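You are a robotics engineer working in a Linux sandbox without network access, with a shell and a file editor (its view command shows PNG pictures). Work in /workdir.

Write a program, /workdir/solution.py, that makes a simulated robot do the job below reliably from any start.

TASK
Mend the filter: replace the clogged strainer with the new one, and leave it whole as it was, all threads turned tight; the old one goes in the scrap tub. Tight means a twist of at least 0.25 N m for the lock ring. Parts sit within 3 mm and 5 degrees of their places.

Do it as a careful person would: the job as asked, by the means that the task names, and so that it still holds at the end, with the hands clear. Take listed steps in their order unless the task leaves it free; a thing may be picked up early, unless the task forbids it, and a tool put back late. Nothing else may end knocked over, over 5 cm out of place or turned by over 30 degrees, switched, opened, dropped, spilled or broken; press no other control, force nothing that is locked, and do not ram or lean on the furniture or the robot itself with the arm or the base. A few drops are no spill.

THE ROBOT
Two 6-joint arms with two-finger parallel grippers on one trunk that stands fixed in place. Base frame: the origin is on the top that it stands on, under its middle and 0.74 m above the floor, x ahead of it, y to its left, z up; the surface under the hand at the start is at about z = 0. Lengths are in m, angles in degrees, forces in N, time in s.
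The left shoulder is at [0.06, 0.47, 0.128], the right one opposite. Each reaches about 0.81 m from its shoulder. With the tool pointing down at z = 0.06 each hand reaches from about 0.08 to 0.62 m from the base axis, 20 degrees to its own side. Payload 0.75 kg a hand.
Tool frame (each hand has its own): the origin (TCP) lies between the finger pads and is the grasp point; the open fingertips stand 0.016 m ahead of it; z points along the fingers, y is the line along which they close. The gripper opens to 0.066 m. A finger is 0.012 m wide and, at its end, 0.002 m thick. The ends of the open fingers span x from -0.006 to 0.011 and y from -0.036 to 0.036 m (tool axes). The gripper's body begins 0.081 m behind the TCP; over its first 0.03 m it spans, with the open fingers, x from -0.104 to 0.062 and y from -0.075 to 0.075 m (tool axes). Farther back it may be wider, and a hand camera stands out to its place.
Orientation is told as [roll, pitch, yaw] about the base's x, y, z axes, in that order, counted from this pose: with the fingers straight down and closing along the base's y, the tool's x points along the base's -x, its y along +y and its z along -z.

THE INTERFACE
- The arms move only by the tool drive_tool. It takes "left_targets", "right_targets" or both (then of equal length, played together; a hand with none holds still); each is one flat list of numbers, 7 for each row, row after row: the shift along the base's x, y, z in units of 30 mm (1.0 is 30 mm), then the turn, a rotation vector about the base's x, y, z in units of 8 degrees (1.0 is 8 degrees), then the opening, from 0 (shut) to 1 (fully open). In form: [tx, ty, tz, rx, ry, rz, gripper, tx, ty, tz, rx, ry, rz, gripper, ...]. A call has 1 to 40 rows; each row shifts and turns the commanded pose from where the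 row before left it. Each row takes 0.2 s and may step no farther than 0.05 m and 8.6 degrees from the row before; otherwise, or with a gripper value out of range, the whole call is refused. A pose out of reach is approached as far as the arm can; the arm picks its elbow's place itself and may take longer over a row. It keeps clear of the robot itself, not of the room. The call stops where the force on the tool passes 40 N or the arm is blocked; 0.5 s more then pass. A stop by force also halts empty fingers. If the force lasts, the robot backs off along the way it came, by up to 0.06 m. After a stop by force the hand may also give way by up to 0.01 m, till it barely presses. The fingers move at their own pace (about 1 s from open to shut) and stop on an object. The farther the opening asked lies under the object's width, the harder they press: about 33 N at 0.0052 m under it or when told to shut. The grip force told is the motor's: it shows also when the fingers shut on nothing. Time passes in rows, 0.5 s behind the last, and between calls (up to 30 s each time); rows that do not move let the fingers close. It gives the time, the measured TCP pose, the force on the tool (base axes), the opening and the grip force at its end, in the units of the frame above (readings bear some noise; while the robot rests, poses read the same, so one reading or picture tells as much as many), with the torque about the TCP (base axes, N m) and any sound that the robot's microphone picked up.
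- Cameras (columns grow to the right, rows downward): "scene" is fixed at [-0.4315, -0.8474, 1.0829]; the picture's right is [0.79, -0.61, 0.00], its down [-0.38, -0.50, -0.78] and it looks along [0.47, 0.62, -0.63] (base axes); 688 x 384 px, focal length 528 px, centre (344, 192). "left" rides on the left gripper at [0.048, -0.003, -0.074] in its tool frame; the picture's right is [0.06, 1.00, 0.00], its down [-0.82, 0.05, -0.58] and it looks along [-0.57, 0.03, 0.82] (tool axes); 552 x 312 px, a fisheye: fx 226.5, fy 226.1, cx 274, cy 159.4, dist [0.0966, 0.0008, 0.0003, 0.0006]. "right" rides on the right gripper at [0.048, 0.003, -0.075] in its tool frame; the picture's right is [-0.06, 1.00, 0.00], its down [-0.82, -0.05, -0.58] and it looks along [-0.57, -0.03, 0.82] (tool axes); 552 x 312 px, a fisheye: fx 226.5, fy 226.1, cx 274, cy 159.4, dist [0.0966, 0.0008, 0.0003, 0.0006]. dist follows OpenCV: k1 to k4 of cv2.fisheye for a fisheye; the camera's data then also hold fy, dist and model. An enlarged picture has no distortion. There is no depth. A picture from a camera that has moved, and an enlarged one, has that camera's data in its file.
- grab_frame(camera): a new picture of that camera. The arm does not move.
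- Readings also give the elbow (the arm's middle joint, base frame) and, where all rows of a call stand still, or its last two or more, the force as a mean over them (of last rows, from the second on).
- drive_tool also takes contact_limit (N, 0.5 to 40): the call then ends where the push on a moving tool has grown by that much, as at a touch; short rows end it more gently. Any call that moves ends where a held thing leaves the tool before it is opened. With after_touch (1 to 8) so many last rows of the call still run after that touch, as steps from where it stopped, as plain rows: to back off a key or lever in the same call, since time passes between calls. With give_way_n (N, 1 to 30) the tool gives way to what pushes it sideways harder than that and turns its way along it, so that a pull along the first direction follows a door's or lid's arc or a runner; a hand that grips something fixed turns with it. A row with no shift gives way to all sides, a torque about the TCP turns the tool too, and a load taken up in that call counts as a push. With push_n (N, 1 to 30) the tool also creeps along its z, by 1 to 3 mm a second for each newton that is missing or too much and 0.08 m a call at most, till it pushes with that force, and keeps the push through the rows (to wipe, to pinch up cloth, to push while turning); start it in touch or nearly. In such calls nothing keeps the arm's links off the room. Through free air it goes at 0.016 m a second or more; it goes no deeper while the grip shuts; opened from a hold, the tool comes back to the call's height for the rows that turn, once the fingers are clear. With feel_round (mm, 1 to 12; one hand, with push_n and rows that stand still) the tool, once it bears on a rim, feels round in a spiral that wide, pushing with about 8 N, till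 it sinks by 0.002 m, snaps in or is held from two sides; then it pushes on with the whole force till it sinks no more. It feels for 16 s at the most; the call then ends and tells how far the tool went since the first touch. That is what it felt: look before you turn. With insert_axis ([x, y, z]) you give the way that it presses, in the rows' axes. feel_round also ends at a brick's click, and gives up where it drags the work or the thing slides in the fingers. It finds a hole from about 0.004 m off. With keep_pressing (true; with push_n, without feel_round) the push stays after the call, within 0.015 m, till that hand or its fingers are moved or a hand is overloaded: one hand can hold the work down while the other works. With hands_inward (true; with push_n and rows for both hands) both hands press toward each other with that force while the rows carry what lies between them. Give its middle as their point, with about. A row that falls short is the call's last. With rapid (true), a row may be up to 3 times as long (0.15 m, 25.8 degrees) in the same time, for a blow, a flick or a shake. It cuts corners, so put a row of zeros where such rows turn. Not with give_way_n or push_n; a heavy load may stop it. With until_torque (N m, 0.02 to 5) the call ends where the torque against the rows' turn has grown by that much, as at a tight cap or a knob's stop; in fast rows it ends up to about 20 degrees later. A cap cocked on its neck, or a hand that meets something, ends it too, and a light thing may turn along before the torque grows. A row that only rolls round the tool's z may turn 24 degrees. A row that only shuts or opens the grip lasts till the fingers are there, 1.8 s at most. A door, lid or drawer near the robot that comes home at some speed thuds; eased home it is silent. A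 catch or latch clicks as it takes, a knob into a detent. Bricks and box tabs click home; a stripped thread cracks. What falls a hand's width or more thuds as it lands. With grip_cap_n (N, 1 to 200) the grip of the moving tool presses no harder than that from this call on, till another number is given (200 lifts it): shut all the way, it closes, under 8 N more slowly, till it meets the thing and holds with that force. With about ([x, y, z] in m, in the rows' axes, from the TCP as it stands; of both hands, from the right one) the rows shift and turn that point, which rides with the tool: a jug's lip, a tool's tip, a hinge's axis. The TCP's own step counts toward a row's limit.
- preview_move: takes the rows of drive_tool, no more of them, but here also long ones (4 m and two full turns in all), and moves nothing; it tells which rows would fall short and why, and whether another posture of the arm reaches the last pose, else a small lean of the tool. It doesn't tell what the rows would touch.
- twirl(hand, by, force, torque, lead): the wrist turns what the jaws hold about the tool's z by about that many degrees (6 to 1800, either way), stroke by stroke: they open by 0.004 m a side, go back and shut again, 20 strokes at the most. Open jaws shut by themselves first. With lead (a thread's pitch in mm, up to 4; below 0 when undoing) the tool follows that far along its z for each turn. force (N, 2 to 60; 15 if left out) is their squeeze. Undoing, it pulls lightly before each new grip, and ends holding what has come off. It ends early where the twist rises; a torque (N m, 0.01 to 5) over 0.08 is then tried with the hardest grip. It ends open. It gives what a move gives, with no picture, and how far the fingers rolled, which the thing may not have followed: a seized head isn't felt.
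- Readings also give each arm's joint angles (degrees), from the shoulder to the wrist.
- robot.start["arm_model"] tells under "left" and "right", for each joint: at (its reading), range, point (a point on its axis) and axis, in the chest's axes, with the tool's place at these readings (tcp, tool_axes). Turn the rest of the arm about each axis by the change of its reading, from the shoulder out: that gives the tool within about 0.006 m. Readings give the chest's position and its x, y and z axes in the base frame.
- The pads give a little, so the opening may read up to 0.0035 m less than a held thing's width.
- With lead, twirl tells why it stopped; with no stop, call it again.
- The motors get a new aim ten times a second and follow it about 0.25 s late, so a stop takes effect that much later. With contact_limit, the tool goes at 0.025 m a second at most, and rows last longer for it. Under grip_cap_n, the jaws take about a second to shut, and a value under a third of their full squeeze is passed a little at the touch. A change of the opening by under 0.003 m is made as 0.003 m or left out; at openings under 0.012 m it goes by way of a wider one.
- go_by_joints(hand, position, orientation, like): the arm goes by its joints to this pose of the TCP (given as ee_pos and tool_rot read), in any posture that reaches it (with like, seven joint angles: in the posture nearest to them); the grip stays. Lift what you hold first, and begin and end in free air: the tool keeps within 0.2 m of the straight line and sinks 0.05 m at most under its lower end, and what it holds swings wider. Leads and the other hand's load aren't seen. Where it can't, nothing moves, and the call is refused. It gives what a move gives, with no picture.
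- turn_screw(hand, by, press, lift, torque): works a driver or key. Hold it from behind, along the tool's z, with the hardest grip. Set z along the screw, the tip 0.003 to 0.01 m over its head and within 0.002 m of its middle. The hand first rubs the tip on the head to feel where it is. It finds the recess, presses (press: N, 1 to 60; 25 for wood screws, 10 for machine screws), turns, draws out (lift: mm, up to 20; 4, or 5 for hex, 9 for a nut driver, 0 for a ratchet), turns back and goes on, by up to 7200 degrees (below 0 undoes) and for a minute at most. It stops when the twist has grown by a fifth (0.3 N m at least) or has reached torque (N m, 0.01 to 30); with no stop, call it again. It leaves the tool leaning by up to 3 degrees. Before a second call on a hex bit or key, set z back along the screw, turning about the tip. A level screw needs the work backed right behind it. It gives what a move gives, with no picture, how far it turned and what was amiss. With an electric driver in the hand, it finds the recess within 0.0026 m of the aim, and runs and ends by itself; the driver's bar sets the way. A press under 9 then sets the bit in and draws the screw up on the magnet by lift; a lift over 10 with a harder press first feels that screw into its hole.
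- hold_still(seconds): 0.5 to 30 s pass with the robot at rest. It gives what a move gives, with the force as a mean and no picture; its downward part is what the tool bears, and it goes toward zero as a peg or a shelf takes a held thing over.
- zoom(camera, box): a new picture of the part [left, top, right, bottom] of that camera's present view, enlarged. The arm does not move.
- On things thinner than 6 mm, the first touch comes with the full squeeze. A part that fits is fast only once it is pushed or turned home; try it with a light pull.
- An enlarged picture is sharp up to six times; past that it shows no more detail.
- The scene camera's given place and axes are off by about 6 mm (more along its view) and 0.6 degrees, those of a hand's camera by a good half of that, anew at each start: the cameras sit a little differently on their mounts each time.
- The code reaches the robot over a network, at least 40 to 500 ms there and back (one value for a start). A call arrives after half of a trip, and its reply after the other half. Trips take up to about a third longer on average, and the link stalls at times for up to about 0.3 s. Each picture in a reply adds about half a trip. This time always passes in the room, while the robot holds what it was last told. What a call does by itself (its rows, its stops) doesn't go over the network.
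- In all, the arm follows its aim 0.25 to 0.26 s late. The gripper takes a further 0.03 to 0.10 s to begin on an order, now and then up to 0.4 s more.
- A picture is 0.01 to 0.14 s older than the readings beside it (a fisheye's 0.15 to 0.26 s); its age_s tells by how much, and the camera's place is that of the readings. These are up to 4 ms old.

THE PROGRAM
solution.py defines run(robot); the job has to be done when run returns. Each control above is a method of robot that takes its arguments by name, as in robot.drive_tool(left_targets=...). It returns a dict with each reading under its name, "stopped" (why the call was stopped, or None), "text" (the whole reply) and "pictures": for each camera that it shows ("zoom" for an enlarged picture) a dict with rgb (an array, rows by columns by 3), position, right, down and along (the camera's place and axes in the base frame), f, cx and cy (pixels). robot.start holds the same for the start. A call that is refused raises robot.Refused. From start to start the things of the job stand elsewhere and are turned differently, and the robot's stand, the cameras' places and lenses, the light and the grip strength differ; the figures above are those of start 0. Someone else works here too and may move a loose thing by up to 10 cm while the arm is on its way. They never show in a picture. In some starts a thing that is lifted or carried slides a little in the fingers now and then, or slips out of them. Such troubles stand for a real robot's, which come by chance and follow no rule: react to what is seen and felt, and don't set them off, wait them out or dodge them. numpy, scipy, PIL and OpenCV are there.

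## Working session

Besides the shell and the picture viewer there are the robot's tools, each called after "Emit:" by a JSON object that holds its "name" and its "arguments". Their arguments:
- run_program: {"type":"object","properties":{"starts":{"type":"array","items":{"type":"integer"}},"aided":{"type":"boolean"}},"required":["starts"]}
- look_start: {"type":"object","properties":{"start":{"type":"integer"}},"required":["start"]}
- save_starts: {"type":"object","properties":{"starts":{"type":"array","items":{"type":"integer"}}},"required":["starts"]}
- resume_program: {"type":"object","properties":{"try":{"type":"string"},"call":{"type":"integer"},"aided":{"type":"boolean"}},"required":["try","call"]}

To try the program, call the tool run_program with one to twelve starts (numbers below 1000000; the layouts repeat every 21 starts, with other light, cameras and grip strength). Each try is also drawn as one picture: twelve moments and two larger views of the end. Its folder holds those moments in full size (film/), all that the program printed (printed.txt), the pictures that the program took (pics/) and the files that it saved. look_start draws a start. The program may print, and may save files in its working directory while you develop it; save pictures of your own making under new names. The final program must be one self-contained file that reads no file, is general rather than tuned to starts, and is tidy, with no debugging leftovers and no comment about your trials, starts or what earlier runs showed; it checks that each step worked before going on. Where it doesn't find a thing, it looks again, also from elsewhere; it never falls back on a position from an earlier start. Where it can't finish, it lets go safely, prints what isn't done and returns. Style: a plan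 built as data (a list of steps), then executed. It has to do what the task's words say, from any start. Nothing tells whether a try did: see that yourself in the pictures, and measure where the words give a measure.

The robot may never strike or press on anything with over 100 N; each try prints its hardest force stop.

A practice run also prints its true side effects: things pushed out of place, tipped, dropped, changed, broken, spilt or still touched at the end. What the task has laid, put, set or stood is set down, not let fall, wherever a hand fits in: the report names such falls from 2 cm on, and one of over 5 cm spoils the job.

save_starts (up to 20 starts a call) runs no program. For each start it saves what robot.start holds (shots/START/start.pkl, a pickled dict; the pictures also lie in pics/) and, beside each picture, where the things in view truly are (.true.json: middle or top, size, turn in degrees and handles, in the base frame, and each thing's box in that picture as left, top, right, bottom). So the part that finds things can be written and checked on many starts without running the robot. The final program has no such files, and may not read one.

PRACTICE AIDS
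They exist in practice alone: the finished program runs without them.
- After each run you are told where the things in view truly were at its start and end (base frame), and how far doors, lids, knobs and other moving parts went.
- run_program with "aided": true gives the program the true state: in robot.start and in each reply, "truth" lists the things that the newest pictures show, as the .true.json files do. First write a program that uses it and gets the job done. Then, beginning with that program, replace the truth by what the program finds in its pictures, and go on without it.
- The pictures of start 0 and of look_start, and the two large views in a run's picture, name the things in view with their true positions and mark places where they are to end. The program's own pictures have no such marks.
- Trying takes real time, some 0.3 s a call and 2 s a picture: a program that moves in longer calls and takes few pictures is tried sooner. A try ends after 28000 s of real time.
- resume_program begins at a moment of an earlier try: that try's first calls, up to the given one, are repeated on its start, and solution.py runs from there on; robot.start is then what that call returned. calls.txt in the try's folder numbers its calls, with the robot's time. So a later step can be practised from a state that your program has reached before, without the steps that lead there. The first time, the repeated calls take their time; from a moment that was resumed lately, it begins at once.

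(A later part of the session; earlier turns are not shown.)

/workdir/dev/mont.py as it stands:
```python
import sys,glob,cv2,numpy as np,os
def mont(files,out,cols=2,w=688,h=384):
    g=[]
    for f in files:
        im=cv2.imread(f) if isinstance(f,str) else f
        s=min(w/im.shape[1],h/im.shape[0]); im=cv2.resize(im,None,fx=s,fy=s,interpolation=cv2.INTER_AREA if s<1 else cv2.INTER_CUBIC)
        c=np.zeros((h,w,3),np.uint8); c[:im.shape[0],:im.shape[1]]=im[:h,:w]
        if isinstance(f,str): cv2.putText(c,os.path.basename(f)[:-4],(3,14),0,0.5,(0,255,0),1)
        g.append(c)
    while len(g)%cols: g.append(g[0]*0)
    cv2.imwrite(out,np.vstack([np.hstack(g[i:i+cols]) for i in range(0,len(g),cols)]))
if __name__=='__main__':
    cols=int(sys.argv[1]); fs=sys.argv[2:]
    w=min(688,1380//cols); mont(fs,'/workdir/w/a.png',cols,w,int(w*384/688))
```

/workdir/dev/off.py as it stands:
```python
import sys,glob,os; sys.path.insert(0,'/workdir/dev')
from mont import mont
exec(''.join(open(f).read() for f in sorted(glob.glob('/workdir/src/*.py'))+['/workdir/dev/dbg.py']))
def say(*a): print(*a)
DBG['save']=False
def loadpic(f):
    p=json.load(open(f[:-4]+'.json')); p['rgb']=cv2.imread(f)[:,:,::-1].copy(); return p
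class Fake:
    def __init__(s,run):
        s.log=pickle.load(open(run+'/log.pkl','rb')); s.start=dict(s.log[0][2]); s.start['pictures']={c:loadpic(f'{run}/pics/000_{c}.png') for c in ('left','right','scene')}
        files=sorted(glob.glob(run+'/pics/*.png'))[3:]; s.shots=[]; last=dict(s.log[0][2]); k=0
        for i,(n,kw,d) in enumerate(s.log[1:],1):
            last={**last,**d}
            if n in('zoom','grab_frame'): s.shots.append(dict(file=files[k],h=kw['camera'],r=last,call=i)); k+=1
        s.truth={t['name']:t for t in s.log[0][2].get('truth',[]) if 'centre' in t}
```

```bash
cd /workdir && cat > dev/f.py <<'E'
import sys,glob; sys.path.insert(0,'/workdir/dev')
from mont import mont
# f.py COLS run:start:a,b,c-d ...  -> montage of fit overlays
cols=int(sys.argv[1]); fs=[]
for a in sys.argv[2:]:
    r,s,ix=a.split(':')
    for t in ix.split(','):
        lo,_,hi=t.partition('-')
        fs+=[f for i in range(int(lo),int(hi or lo)+1) for f in glob.glob(f'/workdir/runs/{int(r):03d}_start{s}/fit{i:03d}.jpg')]
w=min(552,1380//cols); mont(fs,'/workdir/w/a.png',cols,w,w)
E
for d in runs/019_*; do echo $d; grep -v "trial\|CKPT\|truth\|^    \|^  File" $d/out.txt | cut -c1-220; done
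```

```text
runs/019_start0
== 0 find the board and the new strainer t 0.0
  fit1 c2 R finger 1.00  [0. 0. 0.] [-0.  0.] 0.1s
  fit2 c4 R board 0.71  [-5.5  0.3 -6. ] [1.1 2.5] 0.7s
  fit7 c7 R board 0.73  [-5.3  0.2 -6. ] [1.2 2.5] 0.3s
  fit12 c10 R board 0.70  [-2.2  1.8 -7.3] [-0.1 -0.1] 0.4s
  fit17 c10 R board 0.59  [-0.1 -0.  -0.1] [-0.1  0.3] 0.4s
  fit18 c12 R new strainer 0.51 FAIL [0. 0. 0.] [0. 0.] 0.9s
  fit19 c13 R new strainer 0.16 FAIL [0. 0. 0.] [0. 0.] 0.8s
  fit20 c14 R new strainer 0.07 FAIL [0. 0. 0.] [0. 0.] 0.6s
  fit21 c15 R new strainer 0.18 FAIL [0. 0. 0.] [0. 0.] 0.7s
  fit22 c18 R new strainer 0.51 FAIL [0. 0. 0.] [0. 0.] 0.9s
  fit23 c19 R new strainer 0.20 FAIL [0. 0. 0.] [0. 0.] 0.7s
  fit24 c20 R new strainer 0.14 FAIL [0. 0. 0.] [0. 0.] 0.6s
  fit25 c21 R new strainer 0.14 FAIL [0. 0. 0.] [0. 0.] 0.6s
  fit26 c24 R new strainer 0.53 FAIL [0. 0. 0.] [0. 0.] 1.0s
  fit27 c25 R new strainer 0.17 FAIL [0. 0. 0.] [0. 0.] 0.7s
  fit28 c26 R new strainer 0.18 FAIL [0. 0. 0.] [0. 0.] 0.7s
  fit29 c27 R new strainer 0.11 FAIL [0. 0. 0.] [0. 0.] 0.6s
Traceback (most recent call last):
<run_path>.Trouble: the right arm cannot reach there

runs/019_start12
== 0 find the board and the new strainer t 0.0
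  fit1 c2 R finger 0.98  [-0.  0.  0.] [0. 0.] 0.1s
  fit2 c4 R board 0.70  [-1.9 -1.4 -0.2] [-0.7 -0.3] 0.4s
  fit7 c4 R board 0.62  [0.2 1.  0.1] [ 2.  -1.2] 0.4s
  fit8 c6 R new strainer 0.75  [-5.8 -4.  -0.6] [-0.9  0.1] 0.2s
== 1 find the filter and the tub t None
  fit9 c8 L finger 0.98  [ 0. -0.  0.] [ 0. -0.] 0.2s
  fit10 c10 L canister 0.73  [ 1.6 -1.5  0.9] [0.8 1.2] 2.1s
  fit11 c12 L tub 0.55 FAIL [0. 0. 0.] [0. 0.] 0.3s
  fit12 c15 L tub 0.52 FAIL [0. 0. 0.] [0. 0.] 0.3s
  fit13 c18 L tub 0.49 FAIL [0. 0. 0.] [0. 0.] 0.4s
Traceback (most recent call last):
<run_path>.Trouble: the left arm cannot reach there

runs/019_start5
== 0 find the board and the new strainer t 0.0
  fit1 c2 R finger 0.99  [0. 0. 0.] [-0. -0.] 0.1s
  fit2 c4 R board 0.85  [-0.9 -1.2 -5.3] [ 1.1 -1.8] 0.1s
  fit7 c4 R board 0.75  [-0.1  0.2 -0.3] [0.7 0.3] 0.1s
  fit8 c6 R new strainer 0.70  [2.2 4.1 2.3] [ 0.  -0.1] 1.0s
== 1 find the filter and the tub t None
  fit9 c8 L finger 0.99  [ 0.  0. -0.] [-0. -0.] 0.1s
  fit10 c10 L canister 0.71  [-2.1 -5.2 -1.9] [ 1.9 -0. ] 2.2s
  fit11 c12 L tub 0.37 FAIL [0. 0. 0.] [0. 0.] 0.4s
  fit12 c15 L tub 0.32 FAIL [0. 0. 0.] [0. 0.] 0.4s
  fit13 c18 L tub 0.33 FAIL [0. 0. 0.] [0. 0.] 0.4s
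Traceback (most recent call last):
<run_path>.Trouble: the left arm cannot reach there
```

```bash
cd /workdir && python3 dev/f.py 3 19:0:2,17,18 19:5:7,8,11 19:12:7,10,11
```

```text
(no output)
```

View /workdir/w/a.png

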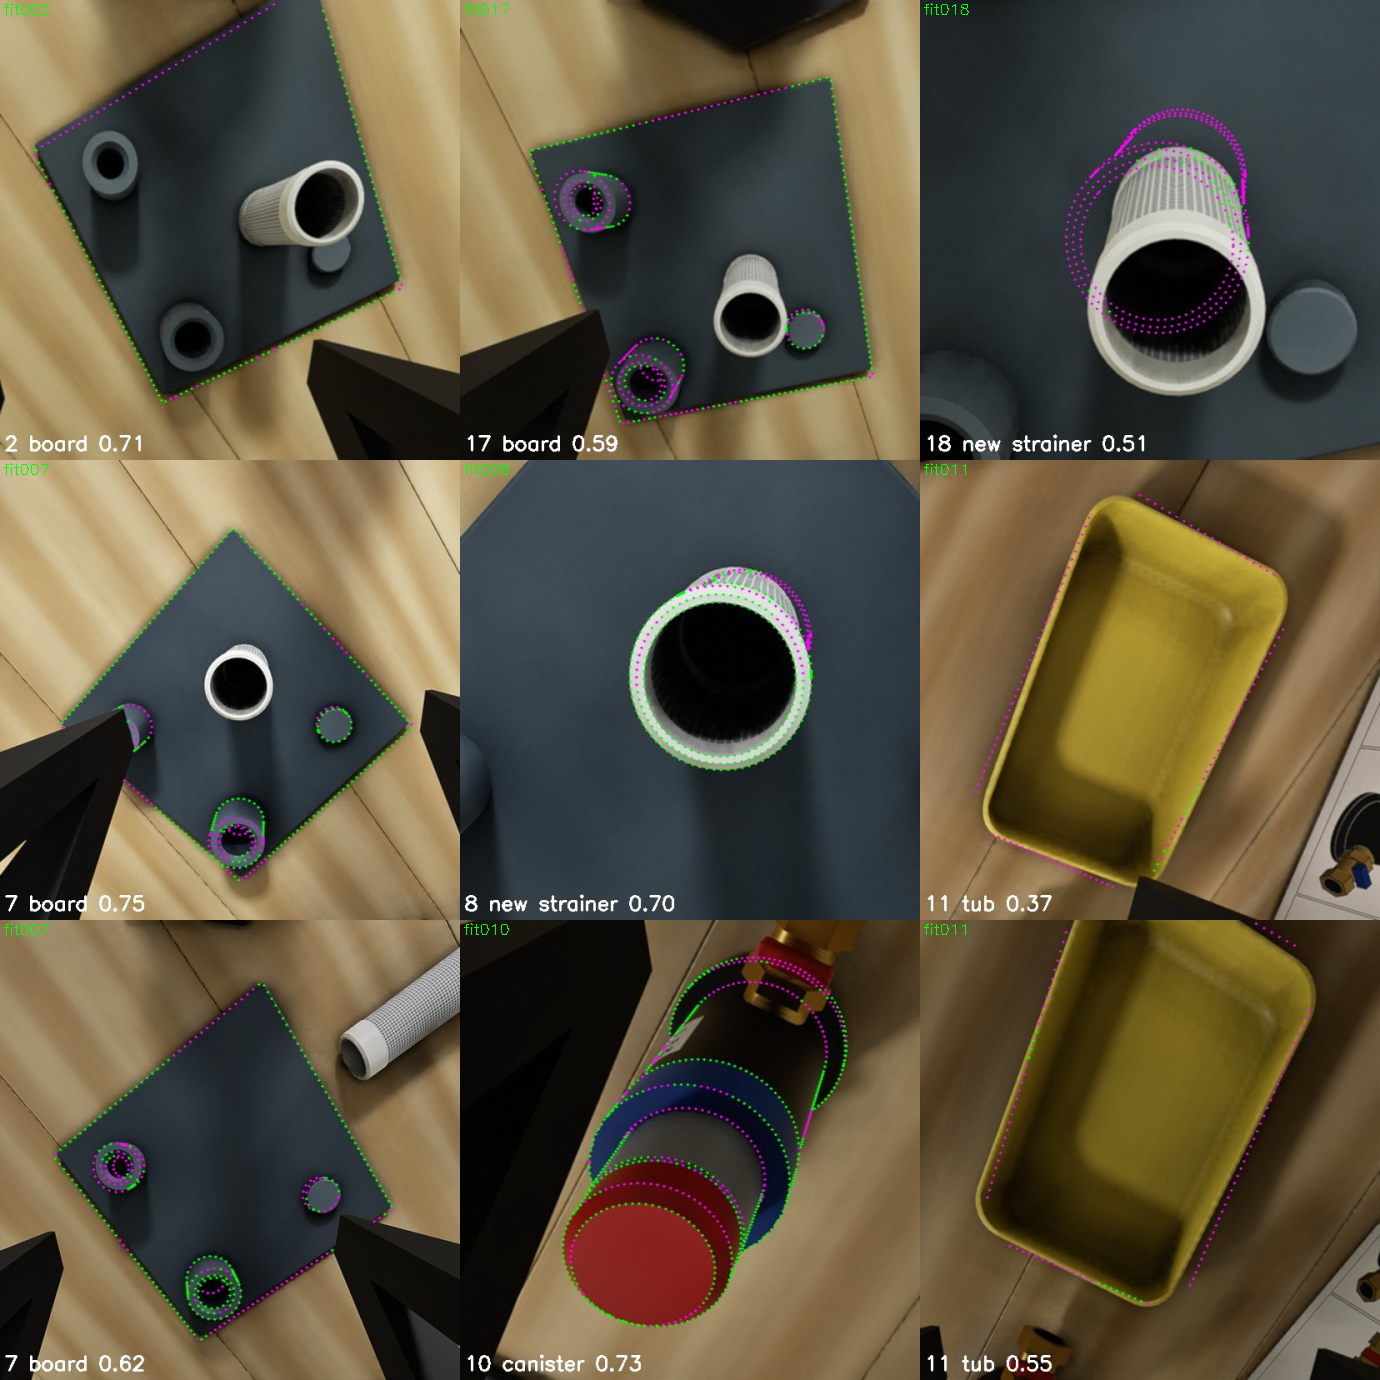

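```bash
cd /workdir && cat dev/shp.py w/s2.py
```

```text
# offline shape fitting
exec(open('/workdir/dev/off.py').read())
from scipy.spatial import cKDTree
class Fix:
    def __init__(s,solids,P): s.solids=solids; s.P=P
    def pose(s,mean=None): return s.P
def shots(run,ck):
    d=glob.glob(f'/workdir/runs/{run:03d}_*')[0]; log=pickle.load(open(d+'/log.pkl','rb'))
    class RB: truth={}
    C=restore(RB(),*ck); n=sum(x[0] in('zoom','grab_frame') for x in log)
    files=sorted(glob.glob(d+'/pics/*.png'))[-n:]; out={}; last=dict(log[0][2]); k=0; T=dict(C.robot.truth)
    for name,kw,r in log[1:]:
        last={**last,**r}
        for t in r.get('truth') or []:
            if 'centre' in t: T[t['name']]=t
        if name in('zoom','grab_frame'):
            f=files[k]; k+=1
            if kw['camera']=='scene': continue
            a=getattr(C,kw['camera']); a.read(last)
            out[int(os.path.basename(f)[:3])]=dict(view=View(loadpic(f)),cam=a.camera(),T=dict(T),fing=[Fix(x.solids,x.pose()) for x in a.fingers])
    return out
def foot(t,h): return frame(np.array(t['centre'])-UP*h*MM/2)
def shapefit(obs,build,p0,fixed=(),sched=(0,14,10,7,5,4,3,3,2,2),out='/workdir/w/a.png',cols=3,size=500):
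    # obs: list of (shot,[(key,pose),...]); build(p)->dict key->solids
    p=dict(p0); keys=[k for k in p if k not in fixed]; n=len(keys)
    idx=[]; k=n
    for s,items in obs: idx.append([k+5*i for i in range(len(items))]); k+=5*len(items)
    poses=[[P.copy() for _,P in items] for _,items in obs]
    def ol(j,S,PP): s,items=obs[j]; return Outline(s['view'],s['cam'],[Fix(S[key],P) for (key,_),P in zip(items,PP)],s['fing'],None)
    def nud(P,d): return P@frame(UP*.06)@frame(d[:3]*MM,[d[3]*DEG,d[4]*DEG,0])@frame(-UP*.06)
    for it,reach in enumerate(sched):
        S=build(p); Sp=[build({**p,q:p[q]+0.15}) for q in keys] if it>=3 else []
        H=np.diag([0.3]*n+[0.02,0.02,0.05,0.5,0.5]*((k-n)//5)); g=np.zeros(k)
        for j,(s,items) in enumerate(obs):
            o=ol(j,S,poses[j]); J=np.zeros((len(o.pixels),k)); th=lambda PP:[Fix(None,P) for P in PP]
            h=o.across(s['cam'],th(poses[j]),None)
            for i in range(len(items)):
                for c in range(5):
                    PP=list(poses[j]); PP[i]=nud(PP[i],np.eye(5)[c]*.01); J[:,idx[j][i]+c]=(o.across(s['cam'],th(PP),None)-h)/.01
            for q,S2 in enumerate(Sp):
                o2=ol(j,S2,poses[j]); d,nn=cKDTree(np.c_[o2.points*1e3,o2.normals*2]).query(np.c_[o.points*1e3,o.normals*2])
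                J[:,q]=np.where(d<0.45,((o2.pixels[nn]-o.pixels)*o.normals).sum(1)/0.15,0)
            if reach: off,cl=o.matches(reach); w=cl/(1+(off/(0.5*reach))**2)**2
            else: off=o.normals@o.best_shift(60); w=np.full(len(off),.05)
            H+=(J.T*w)@J; g+=J.T@(w*off)
        d=np.linalg.solve(H,g)
        for q,key in enumerate(keys): p[key]+=d[q]
        for j in range(len(obs)):
            for i in range(len(poses[j])): poses[j][i]=nud(poses[j][i],d[idx[j][i]:idx[j][i]+5])
    sd=np.sqrt(np.diag(np.linalg.inv(H))); print({q:(round(float(p[q]),2),round(float(sd[i]),2)) for i,q in enumerate(keys)})
    ims=[]
    for j,(s,items) in enumerate(obs):
        o=ol(j,build(p),poses[j]); v=copy.copy(s['view']); v.rgb=(255*(v.rgb/255.)**0.6).astype(np.uint8); ims.append(draw(v,o))
        print(j,round(o.support(),2),[(gap(a,b)/[MM,MM,MM,DEG,DEG,DEG])[:5].round(1) for (_,a),b in zip(items,poses[j])])
    mont(ims,out,cols,size,size); return p
import copy
exec(open('/workdir/dev/shp.py').read())
A=shots(14,(14,116)); B=shots(16,(16,173))
p0=dict(rr=6.4,r0=4.4,r1=2.2,ri=25.5,rz=-14.6,lr=21.8,lt=38,lt2=20.8,k0=39.1,kr=21.3,k1=51.8,kt=17.9,rt=21,rin=22.2, sb=18.3,sb2=18.5,b0=15.5,sc=0.6,sr=18.5)
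def build(p):
    g=type('P',(),p)
    return dict(st=[Lathe((0,-66.2,'grey'),(g.r0,-66.2),(g.rr,-66.2+g.r1),(g.rr,0)),
       Lathe((g.ri,g.rz+17,'blue'),(g.ri,g.rz),(29.6,g.rz),(29.6,g.rz+g.rt),(g.rin,g.rz+g.rt),(g.rin,g.rz+17)),
       Lathe((0,0,'grey'),(25,0),(25,3),(g.lr,3),(g.lr,g.lt),(g.lt2,39)),Lathe((20,g.k0,'red'),(g.kr,g.k0),(g.kr,g.k1),(g.kt,55.8),(0,55.8))],
     old=[Lathe((15.4,0,'dirt'),(g.sb-g.sc,0),(g.sb,g.sc),(g.sb2,g.b0),(17.75,g.b0),(17.75,104),(g.sr,104),(g.sr,118.4),(16.95,120),(15.4,120,'hole'),(15.4,0))])
def lidp(s):
    l=np.array(s['T']['filter lid']['centre']); m=np.array(s['T']['red magnet']['centre']); 
    return frame(l-UP*.0195)
obs=[(A[k],[('st',lidp(A[k]))]) for k in (122,129)]+[(B[k],[('st',lidp(B[k]))]) for k in (153,)]
obs.append((A[127],[('st',moved(lidp(A[127]),turn=(4*DEG,0,0),about=A[127]['T']['filter lid']['centre']))]))
obs+=[(B[k],[('old',foot(B[k]['T']['clogged strainer'],120))]) for k in (194,195)]
shapefit(obs,build,p0,fixed=('lr',),cols=3,size=520)
```

```bash
cd /workdir; wc -l src/*.py dev/*.py; cat src/1geo.py src/2shapes.py src/2zparts.py
```

```text
   141 src/1geo.py
   128 src/2shapes.py
    26 src/2zparts.py
   272 src/3sight.py
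   258 src/4arm.py
   186 src/5cell.py
   360 src/6job.py
     3 dev/all.py
   101 dev/base.py
    73 dev/dbg.py
    21 dev/e1.py
    22 dev/e10.py
    25 dev/e11.py
    26 dev/e12.py
    24 dev/e13.py
    23 dev/e2.py
    24 dev/e3.py
    20 dev/e4.py
    19 dev/e5.py
    24 dev/e6.py
    10 dev/e7.py
    16 dev/e8.py
    17 dev/e9.py
    10 dev/f.py
    13 dev/full.py
     5 dev/m.py
    14 dev/mont.py
    15 dev/off.py
    65 dev/shapes.py
    56 dev/shp.py
   123 dev/vis.py
  2120 total
"""Replace the strainer of a magnetic filter with two arms and their hand cameras.

Poses are 4 x 4 matrices in the base frame, in metres and radians; outlines of parts are in mm.
"""
from collections import namedtuple
from itertools import combinations, product

import cv2
import numpy as np
from scipy.spatial import ConvexHull
from scipy.spatial.transform import Rotation

MM = 0.001
DEG = np.pi / 180
UP = np.array([0.0, 0.0, 1.0])
TOOL_DOWN = np.diag([-1.0, 1.0, -1.0, 1.0])


class Trouble(Exception):
    """A step did not work."""


# ------------------------------------------------------------------------------------ geometry

def frame(place=(0, 0, 0), turn=(0, 0, 0)):
    """The pose at a place, turned by a rotation vector."""
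    pose = np.eye(4)
    pose[:3, :3] = cv2.Rodrigues(np.array(turn, float))[0]
    pose[:3, 3] = place
    return pose


def inverse(pose):
    back = np.eye(4)
    back[:3, :3] = pose[:3, :3].T
    back[:3, 3] = -pose[:3, :3].T @ pose[:3, 3]
    return back


def carry(pose, points):
    return np.asarray(points, float) @ pose[:3, :3].T + pose[:3, 3]


def gap(start, end):
    """The shift and the rotation vector, in base axes, that lead from one pose to another."""
    turn = Rotation.from_matrix(end[:3, :3] @ start[:3, :3].T).as_rotvec()
    return np.r_[end[:3, 3] - start[:3, 3], turn]


def moved(pose, shift=(0, 0, 0), turn=(0, 0, 0), about=None):
    """The pose turned about a point (its own origin by default) and shifted, in base axes."""
    about = pose[:3, 3] if about is None else np.asarray(about)
    return frame(about + shift, turn) @ frame(-about) @ pose


def length(vector):
    return np.linalg.norm(vector, axis=-1)


def unit(vector):
    return vector / (length(vector)[..., None] + 1e-12)


def swing(start, end):
    """The smallest rotation vector that turns one direction into another."""
    normal = np.cross(start, end)
    return unit(normal) * np.arctan2(length(normal), np.dot(start, end))


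def heading(vector):
    return np.arctan2(vector[1], vector[0])


def wrapped(angle):
    return (angle + np.pi) % (2 * np.pi) - np.pi


def level(angle):
    return np.array([np.cos(angle), np.sin(angle), 0.0])


def upright(pose):
    return abs(pose[2, 2]) > 0.7


def tool_pose(place, facing, lean=0.0):
    """Fingers down, the camera looking towards `facing`, the fingertips leaning that way."""
    return frame(place, UP * facing) @ frame(turn=(0, -lean, 0)) @ TOOL_DOWN


def doubt(*sizes):
    """The spread of a pose: along its x, y and z in mm, then about them in degrees."""
    return np.pad(sizes, (0, 6 - len(sizes))) * np.repeat([MM, DEG], 3)


class Belief:
    """A joint Gaussian estimate of named groups of unknowns, each kept in units of its spread."""

    def __init__(self):
        self.mean, self.cov = np.zeros(0), np.zeros((0, 0))
        self.slots, self.spread = {}, {}

    def reset(self, name, spread):
        if name not in self.slots:
            self.slots[name] = np.arange(len(spread)) + len(self.mean)
            self.mean = np.pad(self.mean, (0, len(spread)))
            self.cov = np.pad(self.cov, (0, len(spread)))
        self.spread[name] = np.array(spread, float)
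        self.fade(name, 0.0)

    def fade(self, name, keep):
        """Keep only a share of what is known about a group."""
        slots = self.slots[name]
        self.mean[slots] *= keep
        self.cov[slots] *= keep
        self.cov[:, slots] *= keep
        self.cov[slots, slots] += 1 - keep ** 2

    def loosen(self, name, spread):
        """Allow that a group has changed by about this much."""
        free = self.spread[name] > 0
        slots = self.slots[name][free]
        self.cov[slots, slots] += (spread[free] / self.spread[name][free]) ** 2

    def value(self, name, mean=None):
        return (self.mean if mean is None else mean)[self.slots[name]] * self.spread[name]

    def offset(self, name, mean=None):
        value = self.value(name, mean)
        return frame(value[:3], value[3:])

    def free(self, names):
        return np.concatenate([self.slots[n][self.spread[n] > 0] for n in dict.fromkeys(names)])

    def condition(self, slots, mean, cov):
        """Take over a new estimate of some unknowns and pass it on to the others."""
        old = self.cov[np.ix_(slots, slots)]
        gain = np.linalg.solve(old, self.cov[slots]).T
        self.mean = self.mean + gain @ (mean - self.mean[slots])
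        self.cov = self.cov - gain @ (old - cov) @ gain.T
        self.cov = (self.cov + self.cov.T) / 2

# -------------------------------------------------------------------------------------- shapes

PAINTS = {
    "wood": (185, 150, 95), "red": (190, 25, 22), "blue": (15, 50, 135), "grey": (135, 135, 135),
    "black": (25, 23, 21), "white": (215, 210, 200), "mesh": (170, 168, 162), "bore": (80, 78, 74),
    "slate": (55, 66, 76), "hole": (12, 14, 16), "dirt": (95, 48, 20), "yellow": (175, 150, 25),
}
PAINT_NAMES = list(PAINTS)
PAINT_COLOURS = np.array(list(PAINTS.values()), float)


def stepped(start, end, step=16 * MM):
    return np.linspace(start, end, int(length(end - start) / step) + 2)


class Lathe:
    """A solid of revolution about z, from rows of radius, height and the paint from there on."""

    def __init__(self, *rows):
        self.corners = np.array([row[:2] for row in rows], float) * MM
        paints = [rows[0][2]]
        for row in rows[1:-1]:
            paints.append(row[2] if len(row) > 2 else paints[-1])
        self.paints = np.array([PAINT_NAMES.index(paint) for paint in paints])
        self.start, self.end = self.corners[:-1], self.corners[1:]
        run = self.end - self.start
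        self.flat = np.abs(run[:, 1]) < 1e-7
        self.slope = np.where(self.flat, 0, run[:, 0] / np.where(self.flat, 1, run[:, 1]))
        self.waist = self.start[:, 0] - self.slope * self.start[:, 1]
        self.low, self.high = np.minimum(self.start, self.end), np.maximum(self.start, self.end)
        radius, heights = self.corners[:, 0].max(), self.corners[:, 1]
        self.box = np.array([(x, y, z) for x in (-radius, radius) for y in (-radius, radius)
                             for z in (heights.min(), heights.max())])
        self.cloud = np.array([r * level(angle) + z * UP for start, end in zip(self.start, self.end)
                               for r, z in stepped(start, end)[1:] for angle in np.arange(8) * 45 * DEG])

    def distance(self, points):
        """How far each point lies outside it, its hollows counted as filled."""
        out = length(points[:, None, :2]) - self.high[:, 0]
        up = np.maximum(self.low[:, 1] - points[:, 2:], points[:, 2:] - self.high[:, 1])
        return (np.hypot(out.clip(0), up.clip(0)) + np.maximum(out, up).clip(None, 0)).min(1)

    def hit(self, eye, rays):
        """The distance to the first face along each ray, and that face."""
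        rise, girth = rays[:, 2:], self.waist + self.slope * eye[2]
        a = (rays[:, :2] ** 2).sum(1)[:, None] - (self.slope * rise) ** 2
        b = (rays[:, :2] @ eye[:2])[:, None] - self.slope * rise * girth
        with np.errstate(all="ignore"):
            root = np.sqrt(b * b - a * (eye[:2] @ eye[:2] - girth ** 2))
            wall = np.stack([(-b - root) / a, (-b + root) / a])
            z = eye[2] + wall * rise
            inside = (z >= self.low[:, 1]) & (z <= self.high[:, 1]) & (wall > 0)
            wall = np.where(inside, wall, np.inf).min(0)
            disc = (self.start[:, 1] - eye[2]) / rise
            r = np.hypot(eye[0] + disc * rays[:, :1], eye[1] + disc * rays[:, 1:2])
            inside = (r >= self.low[:, 0]) & (r <= self.high[:, 0]) & (disc > 0)
        far = np.where(self.flat, np.where(inside, disc, np.inf), wall)
        return far.min(1), far.argmin(1)

    def edges(self, eye, spacing):
        """Points on its rims and on its contour as seen from the eye, with their tangents."""
        points, tangents = [], []
        for r, z in self.corners[self.corners[:, 0] > 0]:
            a = np.linspace(0, 2 * np.pi, max(16, int(2 * np.pi * r / spacing)), endpoint=False)
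            points.append(np.c_[r * np.cos(a), r * np.sin(a), np.full(len(a), z)])
            tangents.append(np.c_[-np.sin(a), np.cos(a), np.zeros(len(a))])
        for i in np.flatnonzero(~self.flat):
            cosine = (self.waist[i] + self.slope[i] * eye[2]) / max(np.hypot(*eye[:2]), 1e-9)
            count = int(length(self.end[i] - self.start[i]) / spacing)
            if abs(cosine) < 1 and count:
                line = np.linspace(self.start[i], self.end[i], 2 * count + 1)[1::2]
                for a in heading(eye) + np.array([1, -1]) * np.arccos(cosine):
                    points.append(line[:, :1] * level(a) + line[:, 1:] * UP)
                    tangents.append(np.tile(self.slope[i] * level(a) + UP, (count, 1)))
        return np.vstack(points), unit(np.vstack(tangents))


class Block:
    """A convex solid, from its corners and the pairs of corners whose edges show."""

    def __init__(self, corners, lines, paint):
        self.box, self.lines = np.array(corners, float) * MM, lines
        planes = ConvexHull(self.box).equations
        self.planes = planes[np.unique(planes.round(5), axis=0, return_index=True)[1]]
        self.paints = np.full(len(self.planes), PAINT_NAMES.index(paint))
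        self.cloud = np.vstack([self.box] + [stepped(*ends)[1:-1] for ends in combinations(self.box, 2)])

    def distance(self, points):
        return (points @ self.planes[:, :3].T + self.planes[:, 3]).max(1)

    def hit(self, eye, rays):
        facing = rays @ self.planes[:, :3].T
        with np.errstate(all="ignore"):
            far = -(self.planes[:, :3] @ eye + self.planes[:, 3]) / facing
        entry = np.where(facing < 0, far, -np.inf)
        first, last = entry.max(1), np.where(facing > 0, far, np.inf).min(1)
        return np.where((first < last) & (first > 0), first, np.inf), entry.argmax(1)

    def edges(self, eye, spacing):
        points, tangents = [np.zeros((0, 3))], [np.zeros((0, 3))]
        for i, j in self.lines:
            count = max(1, int(length(self.box[j] - self.box[i]) / spacing))
            points.append(np.linspace(self.box[i], self.box[j], 2 * count + 1)[1::2])
            tangents.append(np.tile(self.box[j] - self.box[i], (count, 1)))
        return np.vstack(points), unit(np.vstack(tangents))


def cuboid(x, y, z, paint="black", shown=""):
    """A block between two values along each axis; its edges along the named axes show."""
    lines = [(i, i + bit) for axis, bit in zip("xyz", (4, 2, 1)) if axis in shown
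             for i in range(8) if not i & bit]
    return Block(list(product(x, y, z)), lines, paint)


def finger_shapes(side):
    """One finger in tool axes, its inner face at y = 0: the tip, and the root behind it."""
    tip = [(7.8, 1.8, 16.5), (7.8, 0, 16.5), (-2.05, 0, 16.5), (-2.05, 1.8, 16.5)]
    middle = [(15.85, 20.4, -25), (12, 4, -25), (-16.95, 4, -25), (-16.95, 20.4, -25)]
    root = [(24, 34, -55), (24, 7, -55), (-28, 7, -55), (-28, 34, -55)]
    return [Block([(x, side * y, z) for x, y, z in corners], lines, "black") for corners, lines
            in ((tip + middle, [(0, 1), (1, 2), (2, 6), (0, 4)]), (middle + root, []))]


FINGERS = {side: finger_shapes(side) for side in (1, -1)}
HAND = [cuboid((-28, 28), (-75, 75), (-111, -81)), cuboid((-28, 28), (-50, 50), (-81, -55)),
        cuboid((40, 62), (-15, 15), (-95, -69)), cuboid((-107, -65), (-22, 22), (-125, -82)),
        cuboid((-28, 28), (-36, 36), (-230, -111))]

CANISTER = Lathe((36, 0, "black"), (36, 5.8), (28.8, 11), (28.8, 100.7), (24.9, 100.7), (24.9, 114),
                 (23.8, 116), (21.9, 116), (19.7, 114.2, "hole"), (19.7, 12), (0, 12))
RING = Lathe((26.5, 17, "blue"), (26.5, 0), (29.6, 0), (29.6, 21), (22.2, 21), (22.2, 17))
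LID = Lathe((0, 0, "grey"), (25, 0), (25, 3), (21.8, 3), (21.8, 38), (20.8, 39))
KNOB = Lathe((20, 39, "red"), (21.3, 39), (21.3, 51.6), (17.9, 55.8), (0, 55.8))
ROD = Lathe((0, -66.2, "grey"), (3.6, -66.2), (6.5, -63.5), (6.5, 0))
SHEATH = Lathe((0, 0, "black"), (7.7, 0), (11.4, 4), (11.4, 83.8), (12.3, 83.8), (14.8, 87.7), (14.8, 92),
               (17.9, 92), (17.9, 93.8), (16.6, 95.1), (12.4, 95.1), (12.4, 110), (9.7, 110),
               (7.7, 108, "hole"), (7.7, 10), (0, 10))
NEW_STRAINER, OLD_STRAINER = (
    Lathe((15.4, 0, band), (16.9, 0), (18.5, 1.6), (18.5, 16), (17.8, 16, mesh), (17.8, 104, band),
          (18.5, 104), (18.5, 118.4), (16.9, 120), (15.4, 120, bore), (15.4, 0))
    for band, mesh, bore in (("white", "mesh", "bore"), ("dirt", "dirt", "hole")))
PLATE = cuboid((-100, 100), (-100, 100), (0, 8.5), "slate", "xy")
WIDE_SOCKET = Lathe((20.7, 9, "slate"), (20.7, 54), (15.5, 54), (12.6, 50.8, "hole"), (12.6, 9))
NARROW_SOCKET = Lathe((16.45, 9, "slate"), (16.45, 54), (11.3, 54), (8.3, 50.8, "hole"), (8.3, 9))
STUB = Lathe((13.15, 9, "slate"), (13.15, 19), (0, 19))
TUB_FLOOR = cuboid((-82, 82), (-52, 52), (0, 4), "yellow")
TUB_MOUTH = cuboid((-90, 90), (-60, 60), (46, 50), "yellow")
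TUB_WALLS = [Block(carry(frame(turn=UP * quarter * 90 * DEG),
                         [(out - inward, side * half, z) for side in (1, -1)
                          for inward, z in ((0, 50), (4, 50), (5, 0), (8, 0))]), [(0, 4)], "yellow")
             for quarter, (out, half) in enumerate([(90, 43), (60, 73)] * 2)]
VALVES = Lathe((72, 0, "wood"), (72, 55))
TRUNK = Lathe((45, 0, "black"), (45, 80), (20, 80), (20, 600))
```

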